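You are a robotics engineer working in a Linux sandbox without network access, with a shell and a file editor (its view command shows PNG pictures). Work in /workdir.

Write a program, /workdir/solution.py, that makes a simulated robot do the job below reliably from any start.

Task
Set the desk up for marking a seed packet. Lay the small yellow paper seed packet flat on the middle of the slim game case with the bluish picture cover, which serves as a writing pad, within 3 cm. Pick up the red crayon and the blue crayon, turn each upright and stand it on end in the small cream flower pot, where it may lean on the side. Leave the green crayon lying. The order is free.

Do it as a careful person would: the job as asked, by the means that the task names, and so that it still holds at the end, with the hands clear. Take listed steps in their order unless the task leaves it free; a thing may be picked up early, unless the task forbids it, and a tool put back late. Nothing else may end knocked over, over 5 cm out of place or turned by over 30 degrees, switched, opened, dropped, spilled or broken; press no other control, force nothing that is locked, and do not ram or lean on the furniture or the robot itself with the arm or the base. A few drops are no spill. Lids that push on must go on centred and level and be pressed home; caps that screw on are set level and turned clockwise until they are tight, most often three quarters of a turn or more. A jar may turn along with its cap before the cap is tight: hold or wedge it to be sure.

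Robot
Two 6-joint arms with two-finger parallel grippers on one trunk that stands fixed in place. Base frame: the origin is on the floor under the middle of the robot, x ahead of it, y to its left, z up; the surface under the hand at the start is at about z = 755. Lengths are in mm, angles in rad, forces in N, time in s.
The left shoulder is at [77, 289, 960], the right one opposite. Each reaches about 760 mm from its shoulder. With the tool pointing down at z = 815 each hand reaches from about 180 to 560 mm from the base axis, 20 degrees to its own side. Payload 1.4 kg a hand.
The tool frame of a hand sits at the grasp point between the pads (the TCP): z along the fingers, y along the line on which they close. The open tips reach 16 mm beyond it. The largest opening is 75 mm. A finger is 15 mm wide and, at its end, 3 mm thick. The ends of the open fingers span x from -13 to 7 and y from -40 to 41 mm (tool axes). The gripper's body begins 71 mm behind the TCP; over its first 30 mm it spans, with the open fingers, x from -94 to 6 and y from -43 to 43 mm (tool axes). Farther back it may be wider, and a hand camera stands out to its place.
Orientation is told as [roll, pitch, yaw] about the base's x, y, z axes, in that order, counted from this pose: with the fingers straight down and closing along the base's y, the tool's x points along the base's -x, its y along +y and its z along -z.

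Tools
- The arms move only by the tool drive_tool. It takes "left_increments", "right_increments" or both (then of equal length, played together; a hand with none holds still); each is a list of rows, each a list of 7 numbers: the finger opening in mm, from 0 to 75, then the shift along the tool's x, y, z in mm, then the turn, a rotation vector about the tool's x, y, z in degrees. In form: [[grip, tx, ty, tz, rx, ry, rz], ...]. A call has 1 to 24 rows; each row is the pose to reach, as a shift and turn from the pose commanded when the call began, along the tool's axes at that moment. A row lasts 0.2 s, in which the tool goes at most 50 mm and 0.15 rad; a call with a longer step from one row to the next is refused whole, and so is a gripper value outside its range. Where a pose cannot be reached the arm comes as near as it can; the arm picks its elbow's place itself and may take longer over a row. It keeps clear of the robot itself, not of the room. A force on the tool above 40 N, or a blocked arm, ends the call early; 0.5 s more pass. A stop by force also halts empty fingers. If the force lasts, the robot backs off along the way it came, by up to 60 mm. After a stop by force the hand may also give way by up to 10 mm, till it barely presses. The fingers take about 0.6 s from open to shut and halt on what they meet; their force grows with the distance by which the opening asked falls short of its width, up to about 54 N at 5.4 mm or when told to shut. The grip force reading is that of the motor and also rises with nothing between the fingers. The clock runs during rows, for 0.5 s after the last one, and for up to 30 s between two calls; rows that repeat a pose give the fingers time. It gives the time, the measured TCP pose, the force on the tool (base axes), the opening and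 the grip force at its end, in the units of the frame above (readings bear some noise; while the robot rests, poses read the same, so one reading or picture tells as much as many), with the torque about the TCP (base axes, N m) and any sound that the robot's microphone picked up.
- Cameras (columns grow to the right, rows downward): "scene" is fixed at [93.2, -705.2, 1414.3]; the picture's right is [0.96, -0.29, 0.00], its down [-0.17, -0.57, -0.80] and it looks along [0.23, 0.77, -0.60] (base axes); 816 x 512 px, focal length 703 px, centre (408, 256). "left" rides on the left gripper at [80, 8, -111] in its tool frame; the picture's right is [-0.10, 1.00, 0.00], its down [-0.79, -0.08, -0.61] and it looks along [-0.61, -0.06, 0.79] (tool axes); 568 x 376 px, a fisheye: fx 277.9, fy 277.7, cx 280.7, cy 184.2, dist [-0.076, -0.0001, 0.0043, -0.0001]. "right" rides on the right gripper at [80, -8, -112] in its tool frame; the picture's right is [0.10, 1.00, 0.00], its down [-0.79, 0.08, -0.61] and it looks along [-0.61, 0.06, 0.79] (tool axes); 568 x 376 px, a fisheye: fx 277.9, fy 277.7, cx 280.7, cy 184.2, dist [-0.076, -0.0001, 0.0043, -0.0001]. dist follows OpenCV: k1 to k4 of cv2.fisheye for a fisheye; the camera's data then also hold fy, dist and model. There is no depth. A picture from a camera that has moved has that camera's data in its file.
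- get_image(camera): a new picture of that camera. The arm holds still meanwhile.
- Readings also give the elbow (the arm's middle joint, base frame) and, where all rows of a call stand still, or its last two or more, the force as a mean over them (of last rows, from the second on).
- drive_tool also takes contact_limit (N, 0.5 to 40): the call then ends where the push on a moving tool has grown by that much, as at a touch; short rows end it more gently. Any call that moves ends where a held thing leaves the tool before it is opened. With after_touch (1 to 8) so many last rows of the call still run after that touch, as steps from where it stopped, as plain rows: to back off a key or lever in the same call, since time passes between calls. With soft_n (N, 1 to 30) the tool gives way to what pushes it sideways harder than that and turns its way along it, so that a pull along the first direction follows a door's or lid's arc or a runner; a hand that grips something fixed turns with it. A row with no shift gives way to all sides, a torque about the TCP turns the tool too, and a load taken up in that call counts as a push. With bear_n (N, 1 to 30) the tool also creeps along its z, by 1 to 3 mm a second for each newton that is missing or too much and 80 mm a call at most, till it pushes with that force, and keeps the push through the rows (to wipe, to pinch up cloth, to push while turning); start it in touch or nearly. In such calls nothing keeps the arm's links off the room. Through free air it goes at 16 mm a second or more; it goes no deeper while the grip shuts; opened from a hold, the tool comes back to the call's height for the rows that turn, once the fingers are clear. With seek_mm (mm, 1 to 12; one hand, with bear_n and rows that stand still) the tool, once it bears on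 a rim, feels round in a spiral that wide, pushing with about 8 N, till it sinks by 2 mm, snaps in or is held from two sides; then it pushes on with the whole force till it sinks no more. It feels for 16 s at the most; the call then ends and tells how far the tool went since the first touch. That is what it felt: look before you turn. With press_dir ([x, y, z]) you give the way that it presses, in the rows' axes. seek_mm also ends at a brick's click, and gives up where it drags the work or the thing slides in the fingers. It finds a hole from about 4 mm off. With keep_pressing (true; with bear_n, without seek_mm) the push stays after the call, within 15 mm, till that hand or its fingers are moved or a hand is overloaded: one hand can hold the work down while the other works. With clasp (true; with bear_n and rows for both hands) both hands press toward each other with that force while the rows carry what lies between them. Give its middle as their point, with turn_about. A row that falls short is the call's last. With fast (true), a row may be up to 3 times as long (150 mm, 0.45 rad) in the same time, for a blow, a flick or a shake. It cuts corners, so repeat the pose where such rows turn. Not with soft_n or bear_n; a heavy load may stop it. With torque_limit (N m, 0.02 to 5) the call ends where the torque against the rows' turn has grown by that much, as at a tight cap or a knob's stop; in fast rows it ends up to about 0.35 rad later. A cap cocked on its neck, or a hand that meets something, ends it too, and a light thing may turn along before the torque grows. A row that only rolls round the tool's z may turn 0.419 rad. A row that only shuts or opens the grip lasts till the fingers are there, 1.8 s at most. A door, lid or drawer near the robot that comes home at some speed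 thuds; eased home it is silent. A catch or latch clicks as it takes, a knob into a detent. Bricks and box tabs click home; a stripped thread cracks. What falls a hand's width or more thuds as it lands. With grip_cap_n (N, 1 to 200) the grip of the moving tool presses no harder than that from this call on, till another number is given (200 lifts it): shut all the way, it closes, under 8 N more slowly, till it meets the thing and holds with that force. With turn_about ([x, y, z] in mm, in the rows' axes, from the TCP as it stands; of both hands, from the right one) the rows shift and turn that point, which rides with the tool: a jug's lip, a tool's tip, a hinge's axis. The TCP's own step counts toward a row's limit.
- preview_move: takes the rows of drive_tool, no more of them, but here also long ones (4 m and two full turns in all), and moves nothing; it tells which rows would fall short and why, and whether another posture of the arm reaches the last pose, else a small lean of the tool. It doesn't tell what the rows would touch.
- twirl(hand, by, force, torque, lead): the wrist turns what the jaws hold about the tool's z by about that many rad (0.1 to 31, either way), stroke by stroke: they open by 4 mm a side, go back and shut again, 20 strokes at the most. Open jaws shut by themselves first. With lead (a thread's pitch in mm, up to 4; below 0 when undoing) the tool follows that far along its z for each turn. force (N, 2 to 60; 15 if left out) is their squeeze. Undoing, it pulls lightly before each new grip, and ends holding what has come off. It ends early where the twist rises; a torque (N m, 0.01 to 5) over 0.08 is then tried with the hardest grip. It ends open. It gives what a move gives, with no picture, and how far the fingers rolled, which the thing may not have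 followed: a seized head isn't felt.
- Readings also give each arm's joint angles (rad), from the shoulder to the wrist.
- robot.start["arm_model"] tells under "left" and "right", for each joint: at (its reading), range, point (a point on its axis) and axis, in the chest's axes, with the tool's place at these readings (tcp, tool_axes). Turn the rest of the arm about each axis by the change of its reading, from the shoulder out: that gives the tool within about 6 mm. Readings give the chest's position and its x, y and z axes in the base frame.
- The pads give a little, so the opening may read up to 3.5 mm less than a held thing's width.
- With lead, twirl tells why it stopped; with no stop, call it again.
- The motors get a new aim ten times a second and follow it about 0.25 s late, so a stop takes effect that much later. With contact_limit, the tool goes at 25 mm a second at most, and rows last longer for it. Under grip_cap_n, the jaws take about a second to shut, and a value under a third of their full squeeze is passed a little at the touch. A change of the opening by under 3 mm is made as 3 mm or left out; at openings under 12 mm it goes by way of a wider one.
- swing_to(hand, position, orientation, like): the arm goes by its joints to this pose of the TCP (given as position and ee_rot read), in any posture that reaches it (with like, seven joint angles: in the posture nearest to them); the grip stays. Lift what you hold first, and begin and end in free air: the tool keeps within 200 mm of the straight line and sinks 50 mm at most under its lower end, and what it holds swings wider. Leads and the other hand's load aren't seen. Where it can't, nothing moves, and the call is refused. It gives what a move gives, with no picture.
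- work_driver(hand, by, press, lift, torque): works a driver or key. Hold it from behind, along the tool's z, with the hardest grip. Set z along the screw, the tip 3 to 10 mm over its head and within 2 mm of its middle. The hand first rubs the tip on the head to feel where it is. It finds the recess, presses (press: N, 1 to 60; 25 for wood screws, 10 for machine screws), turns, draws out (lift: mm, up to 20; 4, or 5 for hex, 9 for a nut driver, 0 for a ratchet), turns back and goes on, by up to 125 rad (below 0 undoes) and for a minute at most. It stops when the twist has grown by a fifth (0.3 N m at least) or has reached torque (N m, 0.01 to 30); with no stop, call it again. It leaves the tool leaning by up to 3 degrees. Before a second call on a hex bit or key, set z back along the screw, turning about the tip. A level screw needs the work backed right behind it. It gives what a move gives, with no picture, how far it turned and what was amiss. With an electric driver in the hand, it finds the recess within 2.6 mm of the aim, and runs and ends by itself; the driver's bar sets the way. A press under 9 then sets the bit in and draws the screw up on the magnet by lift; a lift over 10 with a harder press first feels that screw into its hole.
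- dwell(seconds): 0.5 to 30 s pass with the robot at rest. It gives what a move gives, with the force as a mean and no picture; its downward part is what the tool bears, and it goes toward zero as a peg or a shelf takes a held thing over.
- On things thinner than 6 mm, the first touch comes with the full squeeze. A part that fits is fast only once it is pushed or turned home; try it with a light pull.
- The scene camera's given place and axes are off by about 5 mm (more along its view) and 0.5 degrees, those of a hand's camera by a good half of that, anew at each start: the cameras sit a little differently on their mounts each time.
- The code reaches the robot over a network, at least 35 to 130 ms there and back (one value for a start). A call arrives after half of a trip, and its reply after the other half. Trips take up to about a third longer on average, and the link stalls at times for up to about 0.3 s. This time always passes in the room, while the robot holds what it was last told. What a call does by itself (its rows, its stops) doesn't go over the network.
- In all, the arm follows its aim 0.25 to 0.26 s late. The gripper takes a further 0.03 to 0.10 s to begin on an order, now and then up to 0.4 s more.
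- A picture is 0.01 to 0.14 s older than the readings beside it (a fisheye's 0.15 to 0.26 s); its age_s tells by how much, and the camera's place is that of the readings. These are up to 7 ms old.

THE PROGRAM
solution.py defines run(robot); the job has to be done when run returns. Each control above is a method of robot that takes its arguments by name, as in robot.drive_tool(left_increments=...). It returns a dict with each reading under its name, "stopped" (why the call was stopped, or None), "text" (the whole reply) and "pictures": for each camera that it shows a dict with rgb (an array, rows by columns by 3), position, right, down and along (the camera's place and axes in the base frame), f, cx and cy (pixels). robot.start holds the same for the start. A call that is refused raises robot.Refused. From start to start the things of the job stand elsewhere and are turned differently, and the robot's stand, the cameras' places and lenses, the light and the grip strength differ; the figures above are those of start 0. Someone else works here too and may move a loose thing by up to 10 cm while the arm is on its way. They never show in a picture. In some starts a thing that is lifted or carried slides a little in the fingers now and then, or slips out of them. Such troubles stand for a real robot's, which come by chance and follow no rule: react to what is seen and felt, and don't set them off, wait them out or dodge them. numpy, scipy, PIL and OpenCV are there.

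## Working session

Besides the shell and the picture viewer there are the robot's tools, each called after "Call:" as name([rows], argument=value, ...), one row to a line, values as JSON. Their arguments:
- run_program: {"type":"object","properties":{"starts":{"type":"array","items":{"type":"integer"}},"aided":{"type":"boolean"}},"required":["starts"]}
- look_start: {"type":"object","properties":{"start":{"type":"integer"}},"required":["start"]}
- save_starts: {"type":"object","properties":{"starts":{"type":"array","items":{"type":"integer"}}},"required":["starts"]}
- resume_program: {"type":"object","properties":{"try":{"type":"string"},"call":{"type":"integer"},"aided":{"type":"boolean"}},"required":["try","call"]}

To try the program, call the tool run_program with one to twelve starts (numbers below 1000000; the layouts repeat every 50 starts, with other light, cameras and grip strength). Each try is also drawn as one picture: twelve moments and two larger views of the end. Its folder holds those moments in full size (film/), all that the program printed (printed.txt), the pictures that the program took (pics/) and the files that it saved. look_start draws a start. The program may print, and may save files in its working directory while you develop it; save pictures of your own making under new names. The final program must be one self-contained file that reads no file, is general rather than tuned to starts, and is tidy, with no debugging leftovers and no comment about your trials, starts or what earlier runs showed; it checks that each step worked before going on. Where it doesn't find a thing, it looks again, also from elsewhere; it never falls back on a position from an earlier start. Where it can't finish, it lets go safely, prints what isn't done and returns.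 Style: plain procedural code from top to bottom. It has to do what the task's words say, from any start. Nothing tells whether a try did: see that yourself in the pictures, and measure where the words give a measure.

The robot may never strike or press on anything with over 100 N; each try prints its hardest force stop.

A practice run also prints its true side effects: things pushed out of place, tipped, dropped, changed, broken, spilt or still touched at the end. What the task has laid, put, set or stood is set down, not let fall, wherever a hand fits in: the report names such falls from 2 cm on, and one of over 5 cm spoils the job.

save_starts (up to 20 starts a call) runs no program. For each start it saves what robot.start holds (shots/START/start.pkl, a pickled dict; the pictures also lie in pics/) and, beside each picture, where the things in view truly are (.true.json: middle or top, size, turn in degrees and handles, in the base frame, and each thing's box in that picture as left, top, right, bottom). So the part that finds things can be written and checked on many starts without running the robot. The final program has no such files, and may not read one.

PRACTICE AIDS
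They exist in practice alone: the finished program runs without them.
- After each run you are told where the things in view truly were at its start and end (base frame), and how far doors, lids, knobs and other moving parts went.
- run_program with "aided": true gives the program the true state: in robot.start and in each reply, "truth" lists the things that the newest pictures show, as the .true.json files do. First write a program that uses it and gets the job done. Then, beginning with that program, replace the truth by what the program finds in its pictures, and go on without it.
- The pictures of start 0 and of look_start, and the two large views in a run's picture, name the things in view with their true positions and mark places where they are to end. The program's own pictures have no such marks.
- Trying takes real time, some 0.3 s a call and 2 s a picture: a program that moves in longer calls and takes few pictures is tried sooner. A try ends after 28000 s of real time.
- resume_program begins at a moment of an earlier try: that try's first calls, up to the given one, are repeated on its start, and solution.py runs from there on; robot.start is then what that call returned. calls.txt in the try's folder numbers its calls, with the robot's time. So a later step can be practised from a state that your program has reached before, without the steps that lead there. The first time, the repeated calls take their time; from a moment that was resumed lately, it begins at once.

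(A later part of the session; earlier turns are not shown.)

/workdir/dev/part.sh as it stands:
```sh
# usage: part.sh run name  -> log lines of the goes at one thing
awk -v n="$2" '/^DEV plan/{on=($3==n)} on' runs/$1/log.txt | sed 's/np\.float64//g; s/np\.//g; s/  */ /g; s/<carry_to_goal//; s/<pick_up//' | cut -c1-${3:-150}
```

Call:
run_program(starts=[34,8,9,12,10,11], aided=true)

```text
start 34: the program ran to its end; ended at 167 s after 115 calls; force stops 0; side effects: none; picture: runs/013_start34/film.png
truly, at the start (base frame, mm): seed packet middle [219.0, -22.0, 757.0], turned -76.0 degrees; game case middle [644.0, -22.0, 762.0], turned 14.0 degrees; crayon middle [234.0, 124.0, 759.0], turned 177.0 degrees; old pot top [428.0, 99.0, 759.0], turned -103.0 degrees; crayon middle [350.0, -2.0, 759.0], turned -170.0 degrees; flower pot middle [428.0, 99.0, 787.0], turned -103.0 degrees; crayon middle [322.0, 230.0, 759.0], turned -180.0 degrees; blank photo card middle [300.0, -220.0, 755.0], turned -90.0 degrees; blank photo card middle [300.0, -310.0, 755.0], turned -90.0 degrees; small sponge middle [240.0, 420.0, 771.0]; photo printer power button middle [610.0, -215.0, 822.0], slid to -0.0 (shut 0.0, open 2.0)
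truly, at the end (base frame, mm): seed packet middle [650.0, -21.0, 771.0], turned -150.0 degrees; game case middle [645.0, -20.0, 762.0], turned 14.0 degrees; crayon middle [447.0, 110.0, 795.0], turned 30.0 degrees; old pot top [428.0, 99.0, 759.0], turned -103.0 degrees; crayon middle [420.0, 81.0, 794.0], turned -105.0 degrees; small sponge middle [240.0, 420.0, 771.0]; blank photo card middle [300.0, -310.0, 755.0], turned -90.0 degrees; expired card middle [300.0, -560.0, 755.0], turned -90.0 degrees; blank photo card middle [300.0, -220.0, 755.0], turned -90.0 degrees; crayon middle [322.0, 230.0, 759.0], turned -180.0 degrees; expired card middle [300.0, -650.0, 755.0], turned -82.0 degrees; expired card middle [300.0, -740.0, 755.0], turned -74.0 degrees; photo printer print button middle [610.0, -385.0, 822.0], slid to -0.0 (shut 0.0, open 2.0); flower pot middle [428.0, 99.0, 787.0], turned -103.0 degrees; photos drawer middle [380.0, -620.0, 613.0], slid to 0.0 (shut 0.0, open 351.0)
truly, parts that move: photo printer power button slides from 0 (shut) to 2 (open) mm: -0 at the start, -0 to -0 on the way, -0 at the end; photo printer print button slides from 0 (shut) to 2 (open) mm: -0 at the start, -0 to -0 on the way, -0 at the end; photos drawer slides from 0 (shut) to 351 (open) mm: 0 at the start, 0 to 0 on the way, 0 at the end; printer ribbon lid turns from 0 (shut) to 100 (open) degrees: -0 at the start, -0 to -0 on the way, -0 at the end
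END {'red': 2, 'blue': 1, 'packet': 2} failed 0 cpu 12

start 8: the program ran to its end; ended at 161 s after 114 calls; force stops 0; side effects: none; picture: runs/013_start8/film.png
truly, at the start (base frame, mm): seed packet middle [231.0, -284.0, 757.0], turned 93.0 degrees; game case middle [404.0, -384.0, 762.0], turned -46.0 degrees; crayon middle [263.0, -11.0, 759.0], turned -123.0 degrees; old pot top [381.0, -162.0, 759.0], turned 92.0 degrees; crayon middle [334.0, 55.0, 759.0], turned -143.0 degrees; crayon middle [391.0, 5.0, 759.0], turned 135.0 degrees; flower pot middle [381.0, -162.0, 787.0], turned 92.0 degrees; photo printer power button middle [279.0, -513.0, 822.0], slid to -0.0 (shut 0.0, open 2.0); small sponge middle [467.0, 198.0, 771.0]; printer ribbon lid middle [264.0, -618.0, 831.0], turned to -0.0 degrees (shut 0.0, open 100.0); photo printer middle [209.0, -562.0, 787.0], turned -135.0 degrees; used ribbon cartridge middle [263.0, -617.0, 810.0], turned -135.0 degrees; photo printer print button middle [159.0, -633.0, 822.0], slid to -0.0 (shut 0.0, open 2.0); photo printer plug middle [345.0, -699.0, 865.0], turned -135.0 degrees
truly, at the end (base frame, mm): seed packet middle [405.0, -383.0, 771.0], turned 75.0 degrees; game case middle [404.0, -384.0, 762.0], turned -46.0 degrees; crayon middle [399.0, -177.0, 795.0], turned -31.0 degrees; old pot top [381.0, -163.0, 759.0], turned 90.0 degrees; crayon middle [372.0, -187.0, 796.0], turned -110.0 degrees; photo printer power button middle [279.0, -513.0, 822.0], slid to -0.0 (shut 0.0, open 2.0); printer ribbon lid middle [264.0, -618.0, 831.0], turned to -0.0 degrees (shut 0.0, open 100.0); used ribbon cartridge middle [263.0, -617.0, 810.0], turned -135.0 degrees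; photo printer middle [209.0, -562.0, 787.0], turned -135.0 degrees; photo printer print button middle [159.0, -633.0, 822.0], slid to -0.0 (shut 0.0, open 2.0); photo printer plug middle [345.0, -699.0, 865.0], turned -135.0 degrees; photo printer cord middle [326.0, -677.0, 783.0]; flower pot middle [381.0, -163.0, 787.0], turned 90.0 degrees; small sponge middle [467.0, 198.0, 771.0]
truly, parts that move: photo printer power button slides from 0 (shut) to 2 (open) mm: -0 at the start, -0 to -0 on the way, -0 at the end; printer ribbon lid turns from 0 (shut) to 100 (open) degrees: -0 at the start, -0 to -0 on the way, -0 at the end; photo printer print button slides from 0 (shut) to 2 (open) mm: -0 at the start, -0 to -0 on the way, -0 at the end
END {'red': 2, 'blue': 1, 'packet': 1} failed 0 cpu 12

start 9: the program ran to its end; ended at 202 s after 139 calls; force stops 0; side effects: none; picture: runs/013_start9/film.png
truly, at the start (base frame, mm): seed packet middle [233.0, 31.0, 757.0], turned -23.0 degrees; game case middle [523.0, 5.0, 762.0], turned 176.0 degrees; crayon middle [372.0, 95.0, 759.0], turned 106.0 degrees; old pot top [504.0, 254.0, 759.0], turned 95.0 degrees; crayon middle [376.0, 210.0, 759.0], turned -169.0 degrees; crayon middle [322.0, 280.0, 759.0], turned -180.0 degrees; flower pot middle [504.0, 254.0, 787.0], turned 95.0 degrees; small sponge middle [240.0, 470.0, 771.0]; blank photo card middle [300.0, -170.0, 755.0], turned -90.0 degrees; blank photo card middle [300.0, -260.0, 755.0], turned -90.0 degrees; photo printer power button middle [610.0, -165.0, 822.0], slid to -0.0 (shut 0.0, open 2.0)
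truly, at the end (base frame, mm): seed packet middle [522.0, -1.0, 771.0], turned -29.0 degrees; game case middle [520.0, -2.0, 762.0], turned 176.0 degrees; crayon middle [517.0, 235.0, 795.0], turned -60.0 degrees; old pot top [504.0, 254.0, 759.0], turned 95.0 degrees; crayon middle [527.0, 262.0, 796.0], turned 16.0 degrees; small sponge middle [240.0, 470.0, 771.0]; expired card middle [300.0, -510.0, 755.0], turned -90.0 degrees; crayon middle [322.0, 280.0, 759.0], turned -180.0 degrees; expired card middle [300.0, -600.0, 755.0], turned -82.0 degrees; blank photo card middle [300.0, -260.0, 755.0], turned -90.0 degrees; expired card middle [300.0, -690.0, 755.0], turned -74.0 degrees; blank photo card middle [300.0, -170.0, 755.0], turned -90.0 degrees; flower pot middle [504.0, 254.0, 787.0], turned 95.0 degrees; photos drawer middle [380.0, -570.0, 613.0], slid to 0.0 (shut 0.0, open 351.0); shredder middle [630.0, -610.0, 875.0], turned -90.0 degrees
truly, parts that move: photo printer power button slides from 0 (shut) to 2 (open) mm: -0 at the start, -0 to -0 on the way, -0 at the end; photo printer print button slides from 0 (shut) to 2 (open) mm: -0 at the start, -0 to -0 on the way, -0 at the end; photos drawer slides from 0 (shut) to 351 (open) mm: 0 at the start, 0 to 0 on the way, 0 at the end; desk lamp switch slides from 0 (shut) to 2 (open) mm: -0 at the start, -0 to -0 on the way, -0 at the end; printer ribbon lid turns from 0 (shut) to 100 (open) degrees: -0 at the start, -0 to -0 on the way, -0 at the end; shredder switch slides from 0 (shut) to 14 (open) mm: 0 at the start, 0 to 0 on the way, 0 at the end
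END {'red': 2, 'blue': 2, 'packet': 2} failed 1 cpu 15

start 12: the program ran to its end; ended at 148 s after 102 calls; force stops 0; side effects: none; picture: runs/013_start12/film.png
truly, at the start (base frame, mm): seed packet middle [314.0, -150.0, 757.0], turned 138.0 degrees; game case middle [725.0, -176.0, 762.0], turned -94.0 degrees; crayon middle [408.0, -211.0, 759.0], turned -101.0 degrees; crayon middle [311.0, 131.0, 759.0], turned -3.0 degrees; crayon middle [423.0, 130.0, 759.0], turned 180.0 degrees; blank photo card middle [400.0, -320.0, 755.0], turned -90.0 degrees; flower pot middle [442.0, -71.0, 787.0], turned 10.0 degrees; blank photo card middle [400.0, -410.0, 755.0], turned -90.0 degrees; small sponge middle [340.0, 320.0, 771.0]; photo printer power button middle [710.0, -315.0, 822.0], slid to -0.0 (shut 0.0, open 2.0)
truly, at the end (base frame, mm): seed packet middle [730.0, -175.0, 771.0], turned -165.0 degrees; game case middle [729.0, -175.0, 762.0], turned -94.0 degrees; crayon middle [459.0, -87.0, 795.0], turned -34.0 degrees; old pot top [442.0, -71.0, 759.0], turned 10.0 degrees; crayon middle [465.0, -66.0, 795.0], turned 18.0 degrees; small sponge middle [340.0, 320.0, 771.0]; blank photo card middle [400.0, -410.0, 755.0], turned -90.0 degrees; blank photo card middle [400.0, -320.0, 755.0], turned -90.0 degrees; expired card middle [400.0, -660.0, 755.0], turned -90.0 degrees; expired card middle [400.0, -750.0, 755.0], turned -82.0 degrees; crayon middle [423.0, 130.0, 759.0], turned 180.0 degrees
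truly, parts that move: photo printer power button slides from 0 (shut) to 2 (open) mm: -0 at the start, -0 to -0 on the way, -0 at the end; photo printer print button slides from 0 (shut) to 2 (open) mm: -0 at the start, -0 to -0 on the way, -0 at the end; printer ribbon lid turns from 0 (shut) to 100 (open) degrees: -0 at the start, -0 to -0 on the way, -0 at the end
END {'red': 1, 'blue': 1, 'packet': 2} failed 0 cpu 11

start 10: the program ran to its end; ended at 161 s after 110 calls; force stops 0; side effects: none; picture: runs/013_start10/film.png
truly, at the start (base frame, mm): seed packet middle [411.0, -210.0, 757.0], turned -74.0 degrees; game case middle [561.0, -54.0, 762.0], turned 168.0 degrees; crayon middle [349.0, 72.0, 759.0], turned -2.0 degrees; old pot top [564.0, 150.0, 759.0], turned -145.0 degrees; crayon middle [297.0, 136.0, 759.0], turned 24.0 degrees; blank photo card middle [300.0, -220.0, 755.0], turned -90.0 degrees; crayon middle [322.0, 230.0, 759.0], turned -180.0 degrees; blank photo card middle [300.0, -310.0, 755.0], turned -90.0 degrees; photo printer power button middle [610.0, -215.0, 822.0], slid to -0.0 (shut 0.0, open 2.0); small sponge middle [240.0, 420.0, 771.0]; flower pot middle [564.0, 150.0, 787.0], turned -145.0 degrees; photo printer middle [595.0, -300.0, 787.0], turned -90.0 degrees; printer ribbon lid middle [674.0, -300.0, 831.0], turned to -0.0 degrees (shut 0.0, open 100.0); photo printer print button middle [610.0, -385.0, 822.0], slid to -0.0 (shut 0.0, open 2.0); used ribbon cartridge middle [672.0, -300.0, 810.0], turned -90.0 degrees
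truly, at the end (base frame, mm): seed packet middle [570.0, -56.0, 771.0], turned 1.0 degrees; game case middle [564.0, -58.0, 762.0], turned 168.0 degrees; crayon middle [582.0, 137.0, 795.0], turned -44.0 degrees; old pot top [564.0, 150.0, 759.0], turned -145.0 degrees; crayon middle [585.0, 162.0, 796.0], turned 29.0 degrees; small sponge middle [240.0, 420.0, 771.0]; expired card middle [300.0, -560.0, 755.0], turned -90.0 degrees; blank photo card middle [300.0, -310.0, 755.0], turned -90.0 degrees; expired card middle [300.0, -650.0, 755.0], turned -82.0 degrees; crayon middle [322.0, 230.0, 759.0], turned -180.0 degrees; blank photo card middle [300.0, -220.0, 755.0], turned -90.0 degrees; expired card middle [300.0, -740.0, 755.0], turned -74.0 degrees; photo printer print button middle [610.0, -385.0, 822.0], slid to -0.0 (shut 0.0, open 2.0); photos drawer middle [380.0, -620.0, 613.0], slid to 0.0 (shut 0.0, open 351.0)
truly, parts that move: photo printer power button slides from 0 (shut) to 2 (open) mm: -0 at the start, -0 to -0 on the way, -0 at the end; printer ribbon lid turns from 0 (shut) to 100 (open) degrees: -0 at the start, -0 to -0 on the way, -0 at the end; photo printer print button slides from 0 (shut) to 2 (open) mm: -0 at the start, -0 to -0 on the way, -0 at the end; photos drawer slides from 0 (shut) to 351 (open) mm: 0 at the start, 0 to 0 on the way, 0 at the end
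END {'red': 3, 'blue': 1, 'packet': 1} failed 0 cpu 12

start 11: the program ran to its end; ended at 167 s after 112 calls; force stops 0; side effects: none; picture: runs/013_start11/film.png
truly, at the start (base frame, mm): seed packet middle [412.0, -85.0, 757.0], turned 166.0 degrees; game case middle [586.0, -122.0, 762.0], turned -3.0 degrees; crayon middle [340.0, 15.0, 759.0], turned -121.0 degrees; old pot top [498.0, 138.0, 759.0], turned 133.0 degrees; crayon middle [343.0, 107.0, 759.0], turned 10.0 degrees; blank photo card middle [350.0, -270.0, 755.0], turned -90.0 degrees; crayon middle [373.0, 180.0, 759.0], turned 180.0 degrees; blank photo card middle [350.0, -360.0, 755.0], turned -90.0 degrees; flower pot middle [498.0, 138.0, 787.0], turned 133.0 degrees; small sponge middle [290.0, 370.0, 771.0]; photo printer power button middle [660.0, -265.0, 822.0], slid to -0.0 (shut 0.0, open 2.0); photo printer middle [645.0, -350.0, 787.0], turned -90.0 degrees; photo printer print button middle [660.0, -435.0, 822.0], slid to -0.0 (shut 0.0, open 2.0); printer ribbon lid middle [724.0, -350.0, 831.0], turned to -0.0 degrees (shut 0.0, open 100.0); used ribbon cartridge middle [722.0, -350.0, 810.0], turned -90.0 degrees
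truly, at the end (base frame, mm): seed packet middle [588.0, -115.0, 771.0], turned -165.0 degrees; game case middle [586.0, -115.0, 762.0], turned -3.0 degrees; crayon middle [494.0, 118.0, 794.0], turned -86.0 degrees; old pot top [498.0, 138.0, 759.0], turned 133.0 degrees; crayon middle [519.0, 132.0, 795.0], turned -16.0 degrees; small sponge middle [290.0, 370.0, 771.0]; blank photo card middle [350.0, -360.0, 755.0], turned -90.0 degrees; blank photo card middle [350.0, -270.0, 755.0], turned -90.0 degrees; expired card middle [350.0, -610.0, 755.0], turned -90.0 degrees; expired card middle [350.0, -700.0, 755.0], turned -82.0 degrees; crayon middle [373.0, 180.0, 759.0], turned 180.0 degrees; expired card middle [350.0, -790.0, 755.0], turned -74.0 degrees
truly, parts that move: photo printer power button slides from 0 (shut) to 2 (open) mm: -0 at the start, -0 to -0 on the way, -0 at the end; photo printer print button slides from 0 (shut) to 2 (open) mm: -0 at the start, -0 to -0 on the way, -0 at the end; printer ribbon lid turns from 0 (shut) to 100 (open) degrees: -0 at the start, -0 to -0 on the way, -0 at the end
END {'red': 1, 'blue': 2, 'packet': 1} failed 0 cpu 12
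```

```bash
cd /workdir && cat > dev/brief.sh <<'E'
for d in runs/$1*; do echo "== $d"; grep -E "DEV|SHORT|STOP|SOUND|<find|EXC|Not done|cost -?[0-9]+ \{" $d/log.txt | grep -v "pic [012]\]" | sed 's/np.float64//g; s/np\.//g; s/  */ /g' | cut -c1-${2:-150} | awk '/^DEV (touch|lay|pot|slide)/{sub(/^DEV /,"");sub(/above /,"");sub(/aside /,"/");printf " | %s",$0;next}{sub(/^DEV plan /,"");printf "\n%s",$0}END{print ""}' | grep -v '^$'; done
E
sh dev/brief.sh 013 170
```

```text
== runs/013_start10
red left True [0.5 inf]
 [pic 4] l red1.09 blu0.78 gre1.10 pac0.90 cost 8 {'red'} [ 0.6 -3.7 -6.1 -0.4 -0.8 0. ]
blue left True [ 0. inf] | touch -2.2 /0.3 | pot 1.4
packet right True [0.4 inf] | touch 2.3 /0.8 | lay -0.5
red left False [3. 2.] | touch 0.9 /0.7 | lay -1.1
red left True [ 0. inf] | touch -1.2 /1.4 | pot 0.2
== runs/013_start11
red left True [0.8 inf] | touch -4.0 /2.4 | pot 0.4
blue left False [6.1 2. ] | touch 0.3 /0.1 | lay -1.0
packet right True [0.4 inf] | touch 6.0 /0.1 | lay -2.0
 [pic 24] r pot0.49 pac0.88 cas0.55 cost 1 {'case'} [ 0.6 -0.7 0.5 0.1 -0.1 0.1]
blue left True [ 0. inf] | touch 0.1 /0.7 | pot 0.3
== runs/013_start12
red right True [1.6 inf] | touch 0.4 /0.2 | pot 1.8
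blue left True [0.2 inf] | touch 0.2 /0.4 | pot 1.4
packet right False [4.8 4.2] | touch 1.1 /-0.7 | lay 0.4
packet right True [2.2 4.2] | touch 0.8 /-1.4 | lay -6.1
== runs/013_start34
red left False [inf 2.2] | touch -0.5 /-2.5 | lay 0.8
blue left True [0.2 inf] | touch 1.5 /2.8 | pot 1.7
packet left False [ inf 11.9] | slide 0.20589474513539177 | slide 3.5 [70. 0. 0.]
 [pic 18] l red1.03 gre0.52 pac0.97 cost 4 {'packet'} [-0.8 0.4 -1.4 -0.3 0.1 -0.2]
red left True [ 0. inf] | touch 1.3 /-3.3 | pot 1.1
packet right True [1.7 inf] | touch 2.8 /0.7 | lay -8.3
== runs/013_start8
red left False [5.6 2.2] | touch -0.9 /-0.2 | lay 1.7
blue left True [0.2 inf] | touch 0.2 /1.2 | pot 5.4
 [pic 19] s pot0.61 red0.92 gre0.98 cas1.12 cost -1 {'pot'} 
packet right True [1.7 inf] | touch 3.6 /0.2 | lay -1.9
red left True [ 0. inf] | touch -0.5 /-0.8 | pot -0.8
== runs/013_start9
red left False [8.4 2. ] | touch -0.2 /0.5 | lay 2.0
blue left False [inf 2.] | touch 0.6 /-0.8 | lay 0.9
packet left True [0.5 inf] | touch 0.7 /-0.7
#57 t82 l travel<carry_to_goal n23 [361.2 -14. 832.4] h-77 t-7 l-2.0 o22.5 g0.0 F[2.3, -3.9, 0.5] STOP stopped in row 10 (left hand): the held thing left the tool; the co
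red left True [ 0. inf] | touch 0.9 /0.7
 [pic 20] s pot0.98 blu1.04 gre0.91 pac1.10 cas0.86 cost 5 {'packet'}  | pot 2.8
blue left True [ 0. inf] | touch 1.1 /-0.5 | pot 1.7
packet left True [0.4 inf] | touch 0.1 /0.0 | lay -0.3
```

```bash
cd /workdir && for s in 8 9 10 11 12 34; do echo $s; sh dev/part.sh 013_start$s packet 110 | grep -E "o44\.|TRUTH seed" | grep -vE "set_grip|approach" | awk '{printf "%s; ", /TRUTH/? "Z"$6 : $4" "$5" "$(NF-8)$(NF-7)}' | cut -c1-600; echo; done
```

```text
8
rise n3 796.1]h-87; Z780.0); travel n10 819.5]h-105; Z806.0); Z794.0); touch_down<lay_down n12 786.6]h-105; Z771.0); 

9
rise n3 784.8]h-23; rise n2 799.3]h-23; Z784.0); rise n3 780.1]h-64; rise n3 ]h-64; Z784.0); travel n7 827.9]h-30; Z814.0); Z791.0); touch_down<lay_down n12 786.5]h-30; Z771.0); 

10
rise n3 786.3]h-75; rise n3 800.7]h-74; Z782.0); travel n15 828.8]h0; Z808.0); Z789.0); touch_down<lay_down n12 789.1]h0; Z771.0); 

11
rise n3 786.9]h-13; rise n3 803.7]h-13; Z781.0); travel n7 831.6]h14; Z810.0); Z794.0); touch_down<lay_down n12 791.9]h15; Z771.0); 

12
rise n3 ]h-42; Z774.0); travel<lay_aside n23 805.2]h90; Z788.0); touch_down<lay_down<lay_aside n12 772.6]h91; Z757.0); rise n3 790.3]h90; Z775.0); travel n15 830.5]h16; Z818.0); Z798.0); touch_down<lay_down n12 783.8]h15; Z771.0); 

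34
Z757.0); rise n3 789.8]h105; Z772.0); travel n14 838.1]h31; Z824.0); Z797.0); touch_down<lay_down n12 785.5]h30; Z771.0); 
```

View /workdir/runs/013_start34/film.png

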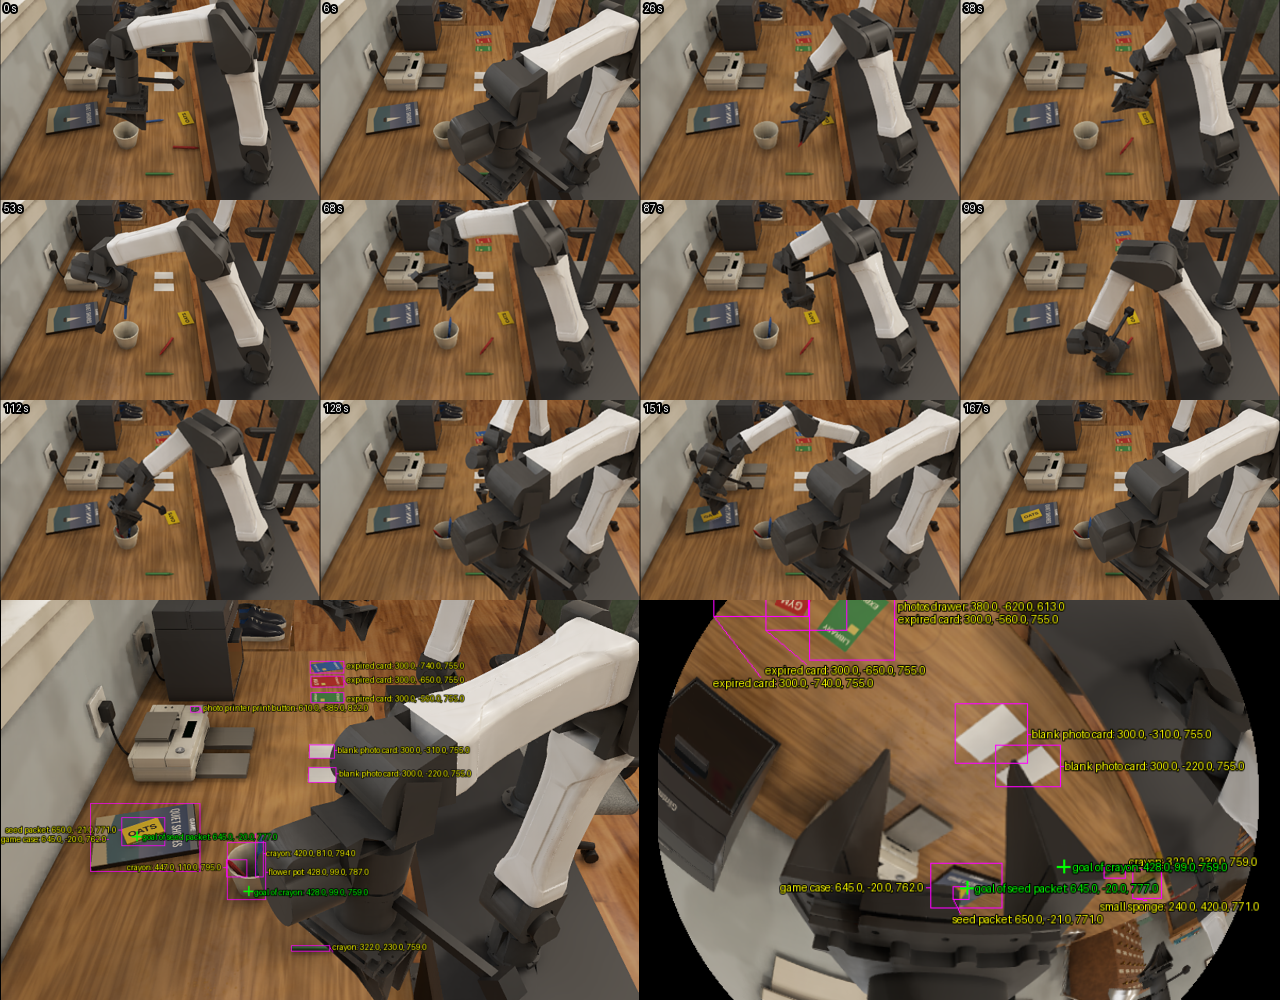

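```bash
cd /workdir; wc -l src/*.py dev/hook.py; cat src/a_base.py
```

```text
  317 src/a_base.py
  315 src/b_see.py
  219 src/c_plan.py
  145 src/d_move.py
  258 src/e_task.py
   57 dev/hook.py
 1311 total
"""Stands the red and the blue crayon in the flower pot and lays the seed packet on the game case.

The arms' readings are off by centimetres and degrees, so every picture updates one estimate that
holds both the errors of the arms and cameras and the places of the things. Poses are 4 x 4 matrices
in the base frame; most functions also take stacks of them.
"""
import cv2
import numpy as np
from scipy import ndimage
from scipy.spatial.transform import Rotation

X, Y, Z = np.eye(3)
DOWN = np.diag([-1.0, 1.0, -1.0])
SIDES = {"left": 1, "right": -1}
JOINTS = [0, 1, 3, 4, 5, 6]
DESK = 755.0
POT_FLOOR = 4.0

# Length, width and height. A thing's frame is at its middle; a crayon's x points to its tip.
SIZES = {"red": (75, 9, 9), "blue": (75, 9, 9), "green": (75, 9, 9),
         "packet": (70, 45, 5), "case": (188, 134, 14), "pot": (83, 83, 64)}
CRAYONS = ("red", "blue", "green")
GOALS = {"red": "pot", "blue": "pot", "packet": "case"}

# The parts of the estimate and how far each may be off at first. An arm has joint offsets that last,
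# joint offsets that fade as it moves, a shift of its base, and a turn and shift of its camera.
ARM_DOUBT = [0.02, 0.02, 0.03, 0.05, 0.05, 0.05] + [0.004, 0.005, 0.007, 0.012, 0.012, 0.012] + [7] * 3 \
    + [0.006] * 3 + [2] * 3
DOUBTS = {"left": ARM_DOUBT, "right": ARM_DOUBT, "scene": [0.008] * 3 + [4, 4, 8],
          **{name: [100, 100, 0.001 if name == "pot" else 1] for name in SIZES}}
DOUBT = np.concatenate(list(DOUBTS.values()))
PART = dict(zip(DOUBTS, np.split(np.arange(len(DOUBT)), np.cumsum([len(d) for d in DOUBTS.values()]))))

# The map of what stands on the desk: its corner, cell size, cell counts and the heights told apart.
MAP_CORNER, MAP_CELL, MAP_SHAPE = np.array([120.0, -560.0]), 4.0, (190, 280)
MAP_LEVELS = (0, 5, 9, 14, 24, 36, 50, 64, 90)

PLATE_FRONT, PLATE_TOP = 162.0, 868.0
OPENING = {"red": 26, "blue": 26, "packet": 62}
SQUEEZE = {"red": 22, "blue": 22, "packet": 7}

# How high the hand waits over a grasp, how high it holds a thing over a surface, and over the pot's floor.
HOVER, LIFT, POT_HOVER = 45.0, 26.0, 90.0
MOST_TRIES = 8

# Tilts of the hand, in degrees, from which its camera looks at a place.
STEEP, SLANTED = (-20, -5), (10, 25, 40)


# ---------------------------------------------------------------- geometry

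def unit(vectors):
    return vectors / (np.linalg.norm(vectors, axis=-1, keepdims=True) + 1e-12)


def grid(*values):
    """All combinations of the values, one a row."""
    return np.stack(np.meshgrid(*values, indexing="ij"), -1).reshape(-1, len(values)).astype(float)


def turn(axis, angle):
    cross = np.cross(np.eye(3), unit(np.asarray(axis, float)))
    angle = np.asarray(angle)[..., None, None]
    return np.eye(3) + np.sin(angle) * cross + (1 - np.cos(angle)) * cross @ cross


def pose(rotation=np.eye(3), place=(0, 0, 0)):
    result = np.zeros(np.broadcast_shapes(np.shape(rotation)[:-2], np.shape(place)[:-1]) + (4, 4))
    result[..., :3, :3], result[..., :3, 3], result[..., 3, 3] = rotation, place, 1
    return result


def twist(values):
    """The pose given by a rotation vector and a shift."""
    return pose(Rotation.from_rotvec(values[..., :3]).as_matrix(), values[..., 3:])


def shifted(poses, shift):
    return pose(poses[..., :3, :3], poses[..., :3, 3] + shift)


def apply(poses, points):
    return points @ np.swapaxes(poses[..., :3, :3], -1, -2) + poses[..., None, :3, 3]


def step_between(first, second):
    """The shift and the rotation vector from one pose to another, in the axes of the first."""
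    step = np.linalg.inv(first) @ second
    return step[..., :3, 3], Rotation.from_matrix(step[..., :3, :3]).as_rotvec()


def near_to(first, second, distance, angle):
    shift, rotation = step_between(first, second)
    return np.linalg.norm(shift) < distance and np.linalg.norm(rotation) < angle


def tool_axes(heading, tilt, lean=0.0):
    """The hand's camera looks along the heading; a positive tilt points the fingers that way too."""
    return turn(Z, heading) @ turn(X, lean) @ turn(Y, -tilt) @ DOWN


def corners(name):
    """Points whose convex hull is the thing."""
    if name in CRAYONS:
        return np.vstack([turn(X, np.arange(12) * np.pi / 6) @ [x, radius, 0]
                          for x, radius in ((-37.5, 4.2), (34.5, 4.2), (49.5, 1.3))])
    if name == "pot":
        return np.vstack([turn(Z, np.arange(32) * np.pi / 16) @ [radius, 0, z]
                          for z, radius in ((-32, 30), (31.5, 41.9))])
    return grid([-0.5, 0.5], [-0.5, 0.5], [-0.5, 0.5]) * SIZES[name]


def finger_points(opening, sign):
    """Points on one finger, in the tool's axes."""
    sections = ((16, -5, 3), (0, -18, 6), (-20, -35, 12), (-40, -54, 18), (-56, -94, 24), (-71, -94, 26))
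    return np.array([[x, sign * (opening / 2 + out), z] for z, back, thickness in sections
                     for x in np.linspace(back, 7, 4) for out in (0, thickness)])


def hand_points(opening):
    """Points on the fingers, the gripper's body, the wrist, the camera and its strut."""
    return np.vstack([finger_points(opening, 1)[1::2], finger_points(opening, -1)[1::2],
                      grid([-94, -60, -27, 6], [-43, -14, 14, 43], [-71, -101]), grid([-75, -13], [-31, 31], [-130, -160, -190]),
                      grid([76, 108], [-20, 20], [-107, -141]), grid([20, 50], [-12, 12], [-118])])


# ---------------------------------------------------------------- the arms

def arm_model(start, side):
    model = start["arm_model"][side]
    chest = pose(np.transpose(start["chest axes"]), start["chest position"])
    return {"at": np.array(model["at"])[JOINTS], "range": np.array(model["range"])[JOINTS],
            "points": apply(chest, np.array(model["point"])[JOINTS]),
            "axes": np.array(model["axis"])[JOINTS] @ chest[:3, :3].T,
            "tool": chest @ pose(np.transpose(model["tool_axes"]), model["tcp"])}


def link_poses(arm, joints):
    """How each link has moved from where the arm's model has it."""
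    links = [np.eye(4)]
    for index, (point, axis) in enumerate(zip(arm["points"], arm["axes"])):
        rotation = turn(axis, joints[..., index] - arm["at"][index])
        links.append(links[-1] @ pose(rotation, point - rotation @ point))
    return links[1:]


def forward(arm, joints):
    return link_poses(arm, joints)[-1] @ arm["tool"]


def inverse(arm, tools):
    """The joint angles for these tool poses, and how far the elbow is from being stretched."""
    links = link_poses(arm, np.array([0, 0, np.pi / 2, np.pi / 2, np.pi / 2, 0]))
    base, shoulder, elbow, wrist, knuckle, _ = [apply(l, p[None])[0] for l, p in zip(links, arm["points"])]
    axes = [link[:3, :3] @ axis for link, axis in zip(links, arm["axes"])]
    upper, fore = np.linalg.norm(elbow - shoulder), np.linalg.norm(wrist - elbow)
    drop = wrist[2] - knuckle[2]
    hub = apply(tools @ np.linalg.inv(links[-1] @ arm["tool"]), (wrist - drop * Z)[None])[..., 0, :] - base
    azimuth = np.arctan2(hub[..., 1], hub[..., 0])
    local = turn(Z, -azimuth) @ tools[..., :3, :3]
    pitch, swing = np.arctan2(local[..., 0, 2], -local[..., 2, 2]), np.arcsin(local[..., 1, 2].clip(-1, 1))
    out = np.hypot(hub[..., 0], hub[..., 1]) - (shoulder - base)[0] - drop * np.sin(pitch)
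    up = hub[..., 2] - (shoulder - base)[2] + drop * np.cos(pitch)
    bend = np.arccos(((out ** 2 + up ** 2 - upper ** 2 - fore ** 2) / (2 * upper * fore)).clip(-1, 1))
    second = np.arctan2(out, up) - np.arctan2(fore * np.sin(bend), upper + fore * np.cos(bend))
    third = bend + np.arctan2((wrist - elbow)[2], (wrist - elbow)[0])
    roll = turn(X, -swing) @ turn(Y, pitch) @ local @ DOWN
    return np.stack([azimuth * axes[0][2], second, third, np.pi - pitch - second - third,
                     np.pi / 2 + swing * axes[4][0],
                     np.arctan2(roll[..., 1, 0], roll[..., 0, 0]) * axes[5][2]], -1), bend


def true_tool(world, side, joints=None, state=None):
    """Where the tool truly is when the joints read so."""
    joints = world["joints"][side] if joints is None else joints
    errors = (world["state"] if state is None else state)[..., PART[side]]
    return shifted(forward(world["arms"][side], joints + errors[..., :6] + errors[..., 6:12]), errors[..., 12:15])


def reach(world, side, tools):
    """The joint readings that truly bring the tool there, and the room left to their limits in rad."""
    arm, errors = world["arms"][side], world["state"][PART[side]]
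    joints, bend = inverse(arm, shifted(tools, -errors[12:15]))
    joints = joints - errors[:6] - errors[6:12]
    low, high = arm["range"].T
    room = np.minimum(np.minimum(joints - low, high - joints).min(-1), (bend - 0.3) / 2)
    return joints.clip(low + 0.02, high - 0.02), room


# ---------------------------------------------------------------- the estimate

def given_camera(picture):
    return pose(np.transpose([picture["right"], picture["down"], picture["along"]]), picture["position"])


def note_readings(world, reply):
    for side in SIDES:
        world["joints"][side] = np.array(reply[side + "_joint angles"])[JOINTS]
        world["opening"][side] = reply[side + "_opening"]


def new_world(start):
    """All that is known about the robot and the desk."""
    world = {"arms": {side: arm_model(start, side) for side in SIDES}, "joints": {}, "opening": {},
             "grip": {side: start[side + "_opening"] for side in SIDES},
             "state": np.zeros(len(DOUBT)), "spread": np.diag(DOUBT ** 2),
             "found": set(), "lost": set(SIZES), "tip_votes": dict.fromkeys(CRAYONS, 0.0),
             "held": None, "in_hand": None, "taken_at": None,
             "potted": {}, "laid": False, "tries": dict.fromkeys(GOALS, 0), "failed": [], "tones": {},
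             "heights": np.full(MAP_SHAPE, float(MAP_LEVELS[-1]))}
    note_readings(world, start)
    world["last_look"] = dict(world["joints"])
    world["mounts"] = {camera: given_camera(picture) for camera, picture in start["pictures"].items()}
    for side in SIDES:
        tool = pose(Rotation.from_euler("xyz", start[side + "_ee_rot"]).as_matrix() @ DOWN, start[side + "_position"])
        world["mounts"][side] = np.linalg.inv(tool) @ world["mounts"][side]
    return world


def camera_pose(world, camera, state=None):
    state = world["state"] if state is None else state
    mount = world["mounts"][camera] @ twist(state[..., PART[camera][-6:]])
    return mount if camera == "scene" else true_tool(world, camera, state=state) @ mount


def floor_under(world, name, place):
    """The height of what a thing lies on at this place: the case or the desk."""
    if name in ("case", "pot") or "case" not in world["found"]:
        return DESK
    x, y, yaw = world["state"][PART["case"]]
    inside = np.abs(turn(Z, -yaw)[:2, :2] @ (place[:2] - [x, y])) < np.divide(SIZES["case"][:2], 2)
    return DESK + SIZES["case"][2] * inside.all()


def lying(name, places, floor=DESK):
    """The poses of a thing that lies at these (x, y, yaw)."""
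    return pose(turn(Z, places[..., 2]), places * [1, 1, 0] + (floor + SIZES[name][2] / 2) * Z)


def thing_pose(world, name):
    place = world["state"][PART[name]]
    return lying(name, place, floor_under(world, name, place))


def place_of(thing):
    return np.array([*thing[:2, 3], np.arctan2(thing[1, 0], thing[0, 0])])


def forget(state, spread, name, place, share=1.0):
    """Starts a thing's part of the estimate anew at about this (x, y, yaw), with a share of the first doubt."""
    part = PART[name]
    state[part], spread[part], spread[:, part] = place, 0, 0
    spread[part, part] = (share * DOUBT[part]) ** 2


def fade_errors(world, side):
    """The farther an arm has moved since its last picture, the less of its passing errors remains."""
    for name in SIZES:
        world["spread"][PART[name], PART[name]] += [0.2, 0.2, 1e-5]
    part = PART[side][6:12]
    kept = np.exp(-0.1 - np.linalg.norm(world["joints"][side] - world["last_look"][side]))
    world["last_look"][side] = world["joints"][side]
    world["state"][part] *= kept
    world["spread"][part] *= kept
    world["spread"][:, part] *= kept
    world["spread"][part, part] += (1 - kept ** 2) * DOUBT[part] ** 2


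def edge_misfits(world, camera, sightings, states):
    """For each state, how far the sighted things' outlines lie from the edges seen, in units of noise."""
    to_camera = np.linalg.inv(camera_pose(world, camera, states))
    misfits = []
    for name, seen in sightings.items():
        things = lying(name, states[:, PART[name]], floor_under(world, name, seen["place"]))
        off = (unit(apply(to_camera @ things, seen["points"])) * seen["normals"]).sum(-1)
        misfits.append(off - 0.7 * off.mean(-1, keepdims=True))
    return np.hstack(misfits)


def fuse(world, camera, sightings, moved):
    """An iterated Kalman update in which the moved things start anew: its cost, state and spread."""
    before, spread = world["state"].copy(), world["spread"].copy()
    if not sightings:
        return 0.0, before, spread
    for name in moved & set(sightings):
        forget(before, spread, name, sightings[name]["place"])
    prior, state, steps = np.linalg.inv(spread), before, DOUBT * 1e-4
    for _ in range(5):
        misfits = edge_misfits(world, camera, sightings, state + np.vstack([0 * steps, np.diag(steps)]))
        slopes = (misfits[1:] - misfits[0]) / steps[:, None]
        spread = np.linalg.inv(prior + slopes @ slopes.T)
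        cost = misfits[0] @ misfits[0] + (state - before) @ prior @ (state - before)
        state = state - spread @ (prior @ (state - before) + slopes @ misfits[0])
    return cost - sum(seen["noise"] for seen in sightings.values()), state, spread


def update_estimate(world, camera, sightings):
    """Takes the sightings in. One that doesn't fit is a moved thing or is dropped. Returns the names used."""
    used = {name: seen for name, seen in sightings.items() if seen["sure"] or name not in world["lost"]}
    new = set(used) & world["lost"]
    cost, state, spread = fuse(world, camera, used, new)
    while cost > 30:
        options = [(used, new | {name}) if used[name]["sure"] and name not in new
                   else ({other: used[other] for other in used if other != name}, new) for name in used]
        results = [fuse(world, camera, *option) for option in options]
        best = np.argmin([result[0] for result in results])
        (used, new), (cost, state, spread) = options[best], results[best]
    for name in set(used) & set(CRAYONS):
        votes = used[name]["tip_vote"] + (0 if name in new else world["tip_votes"][name])
        state[PART[name][2]] += np.pi * (votes < 0)
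        world["tip_votes"][name] = min(abs(votes), 20)
    world["state"], world["spread"] = state, (spread + spread.T) / 2
    world["found"] |= set(used)
    world["lost"] -= set(used)
    world['dev']=(cost,new)
    return set(used)
```

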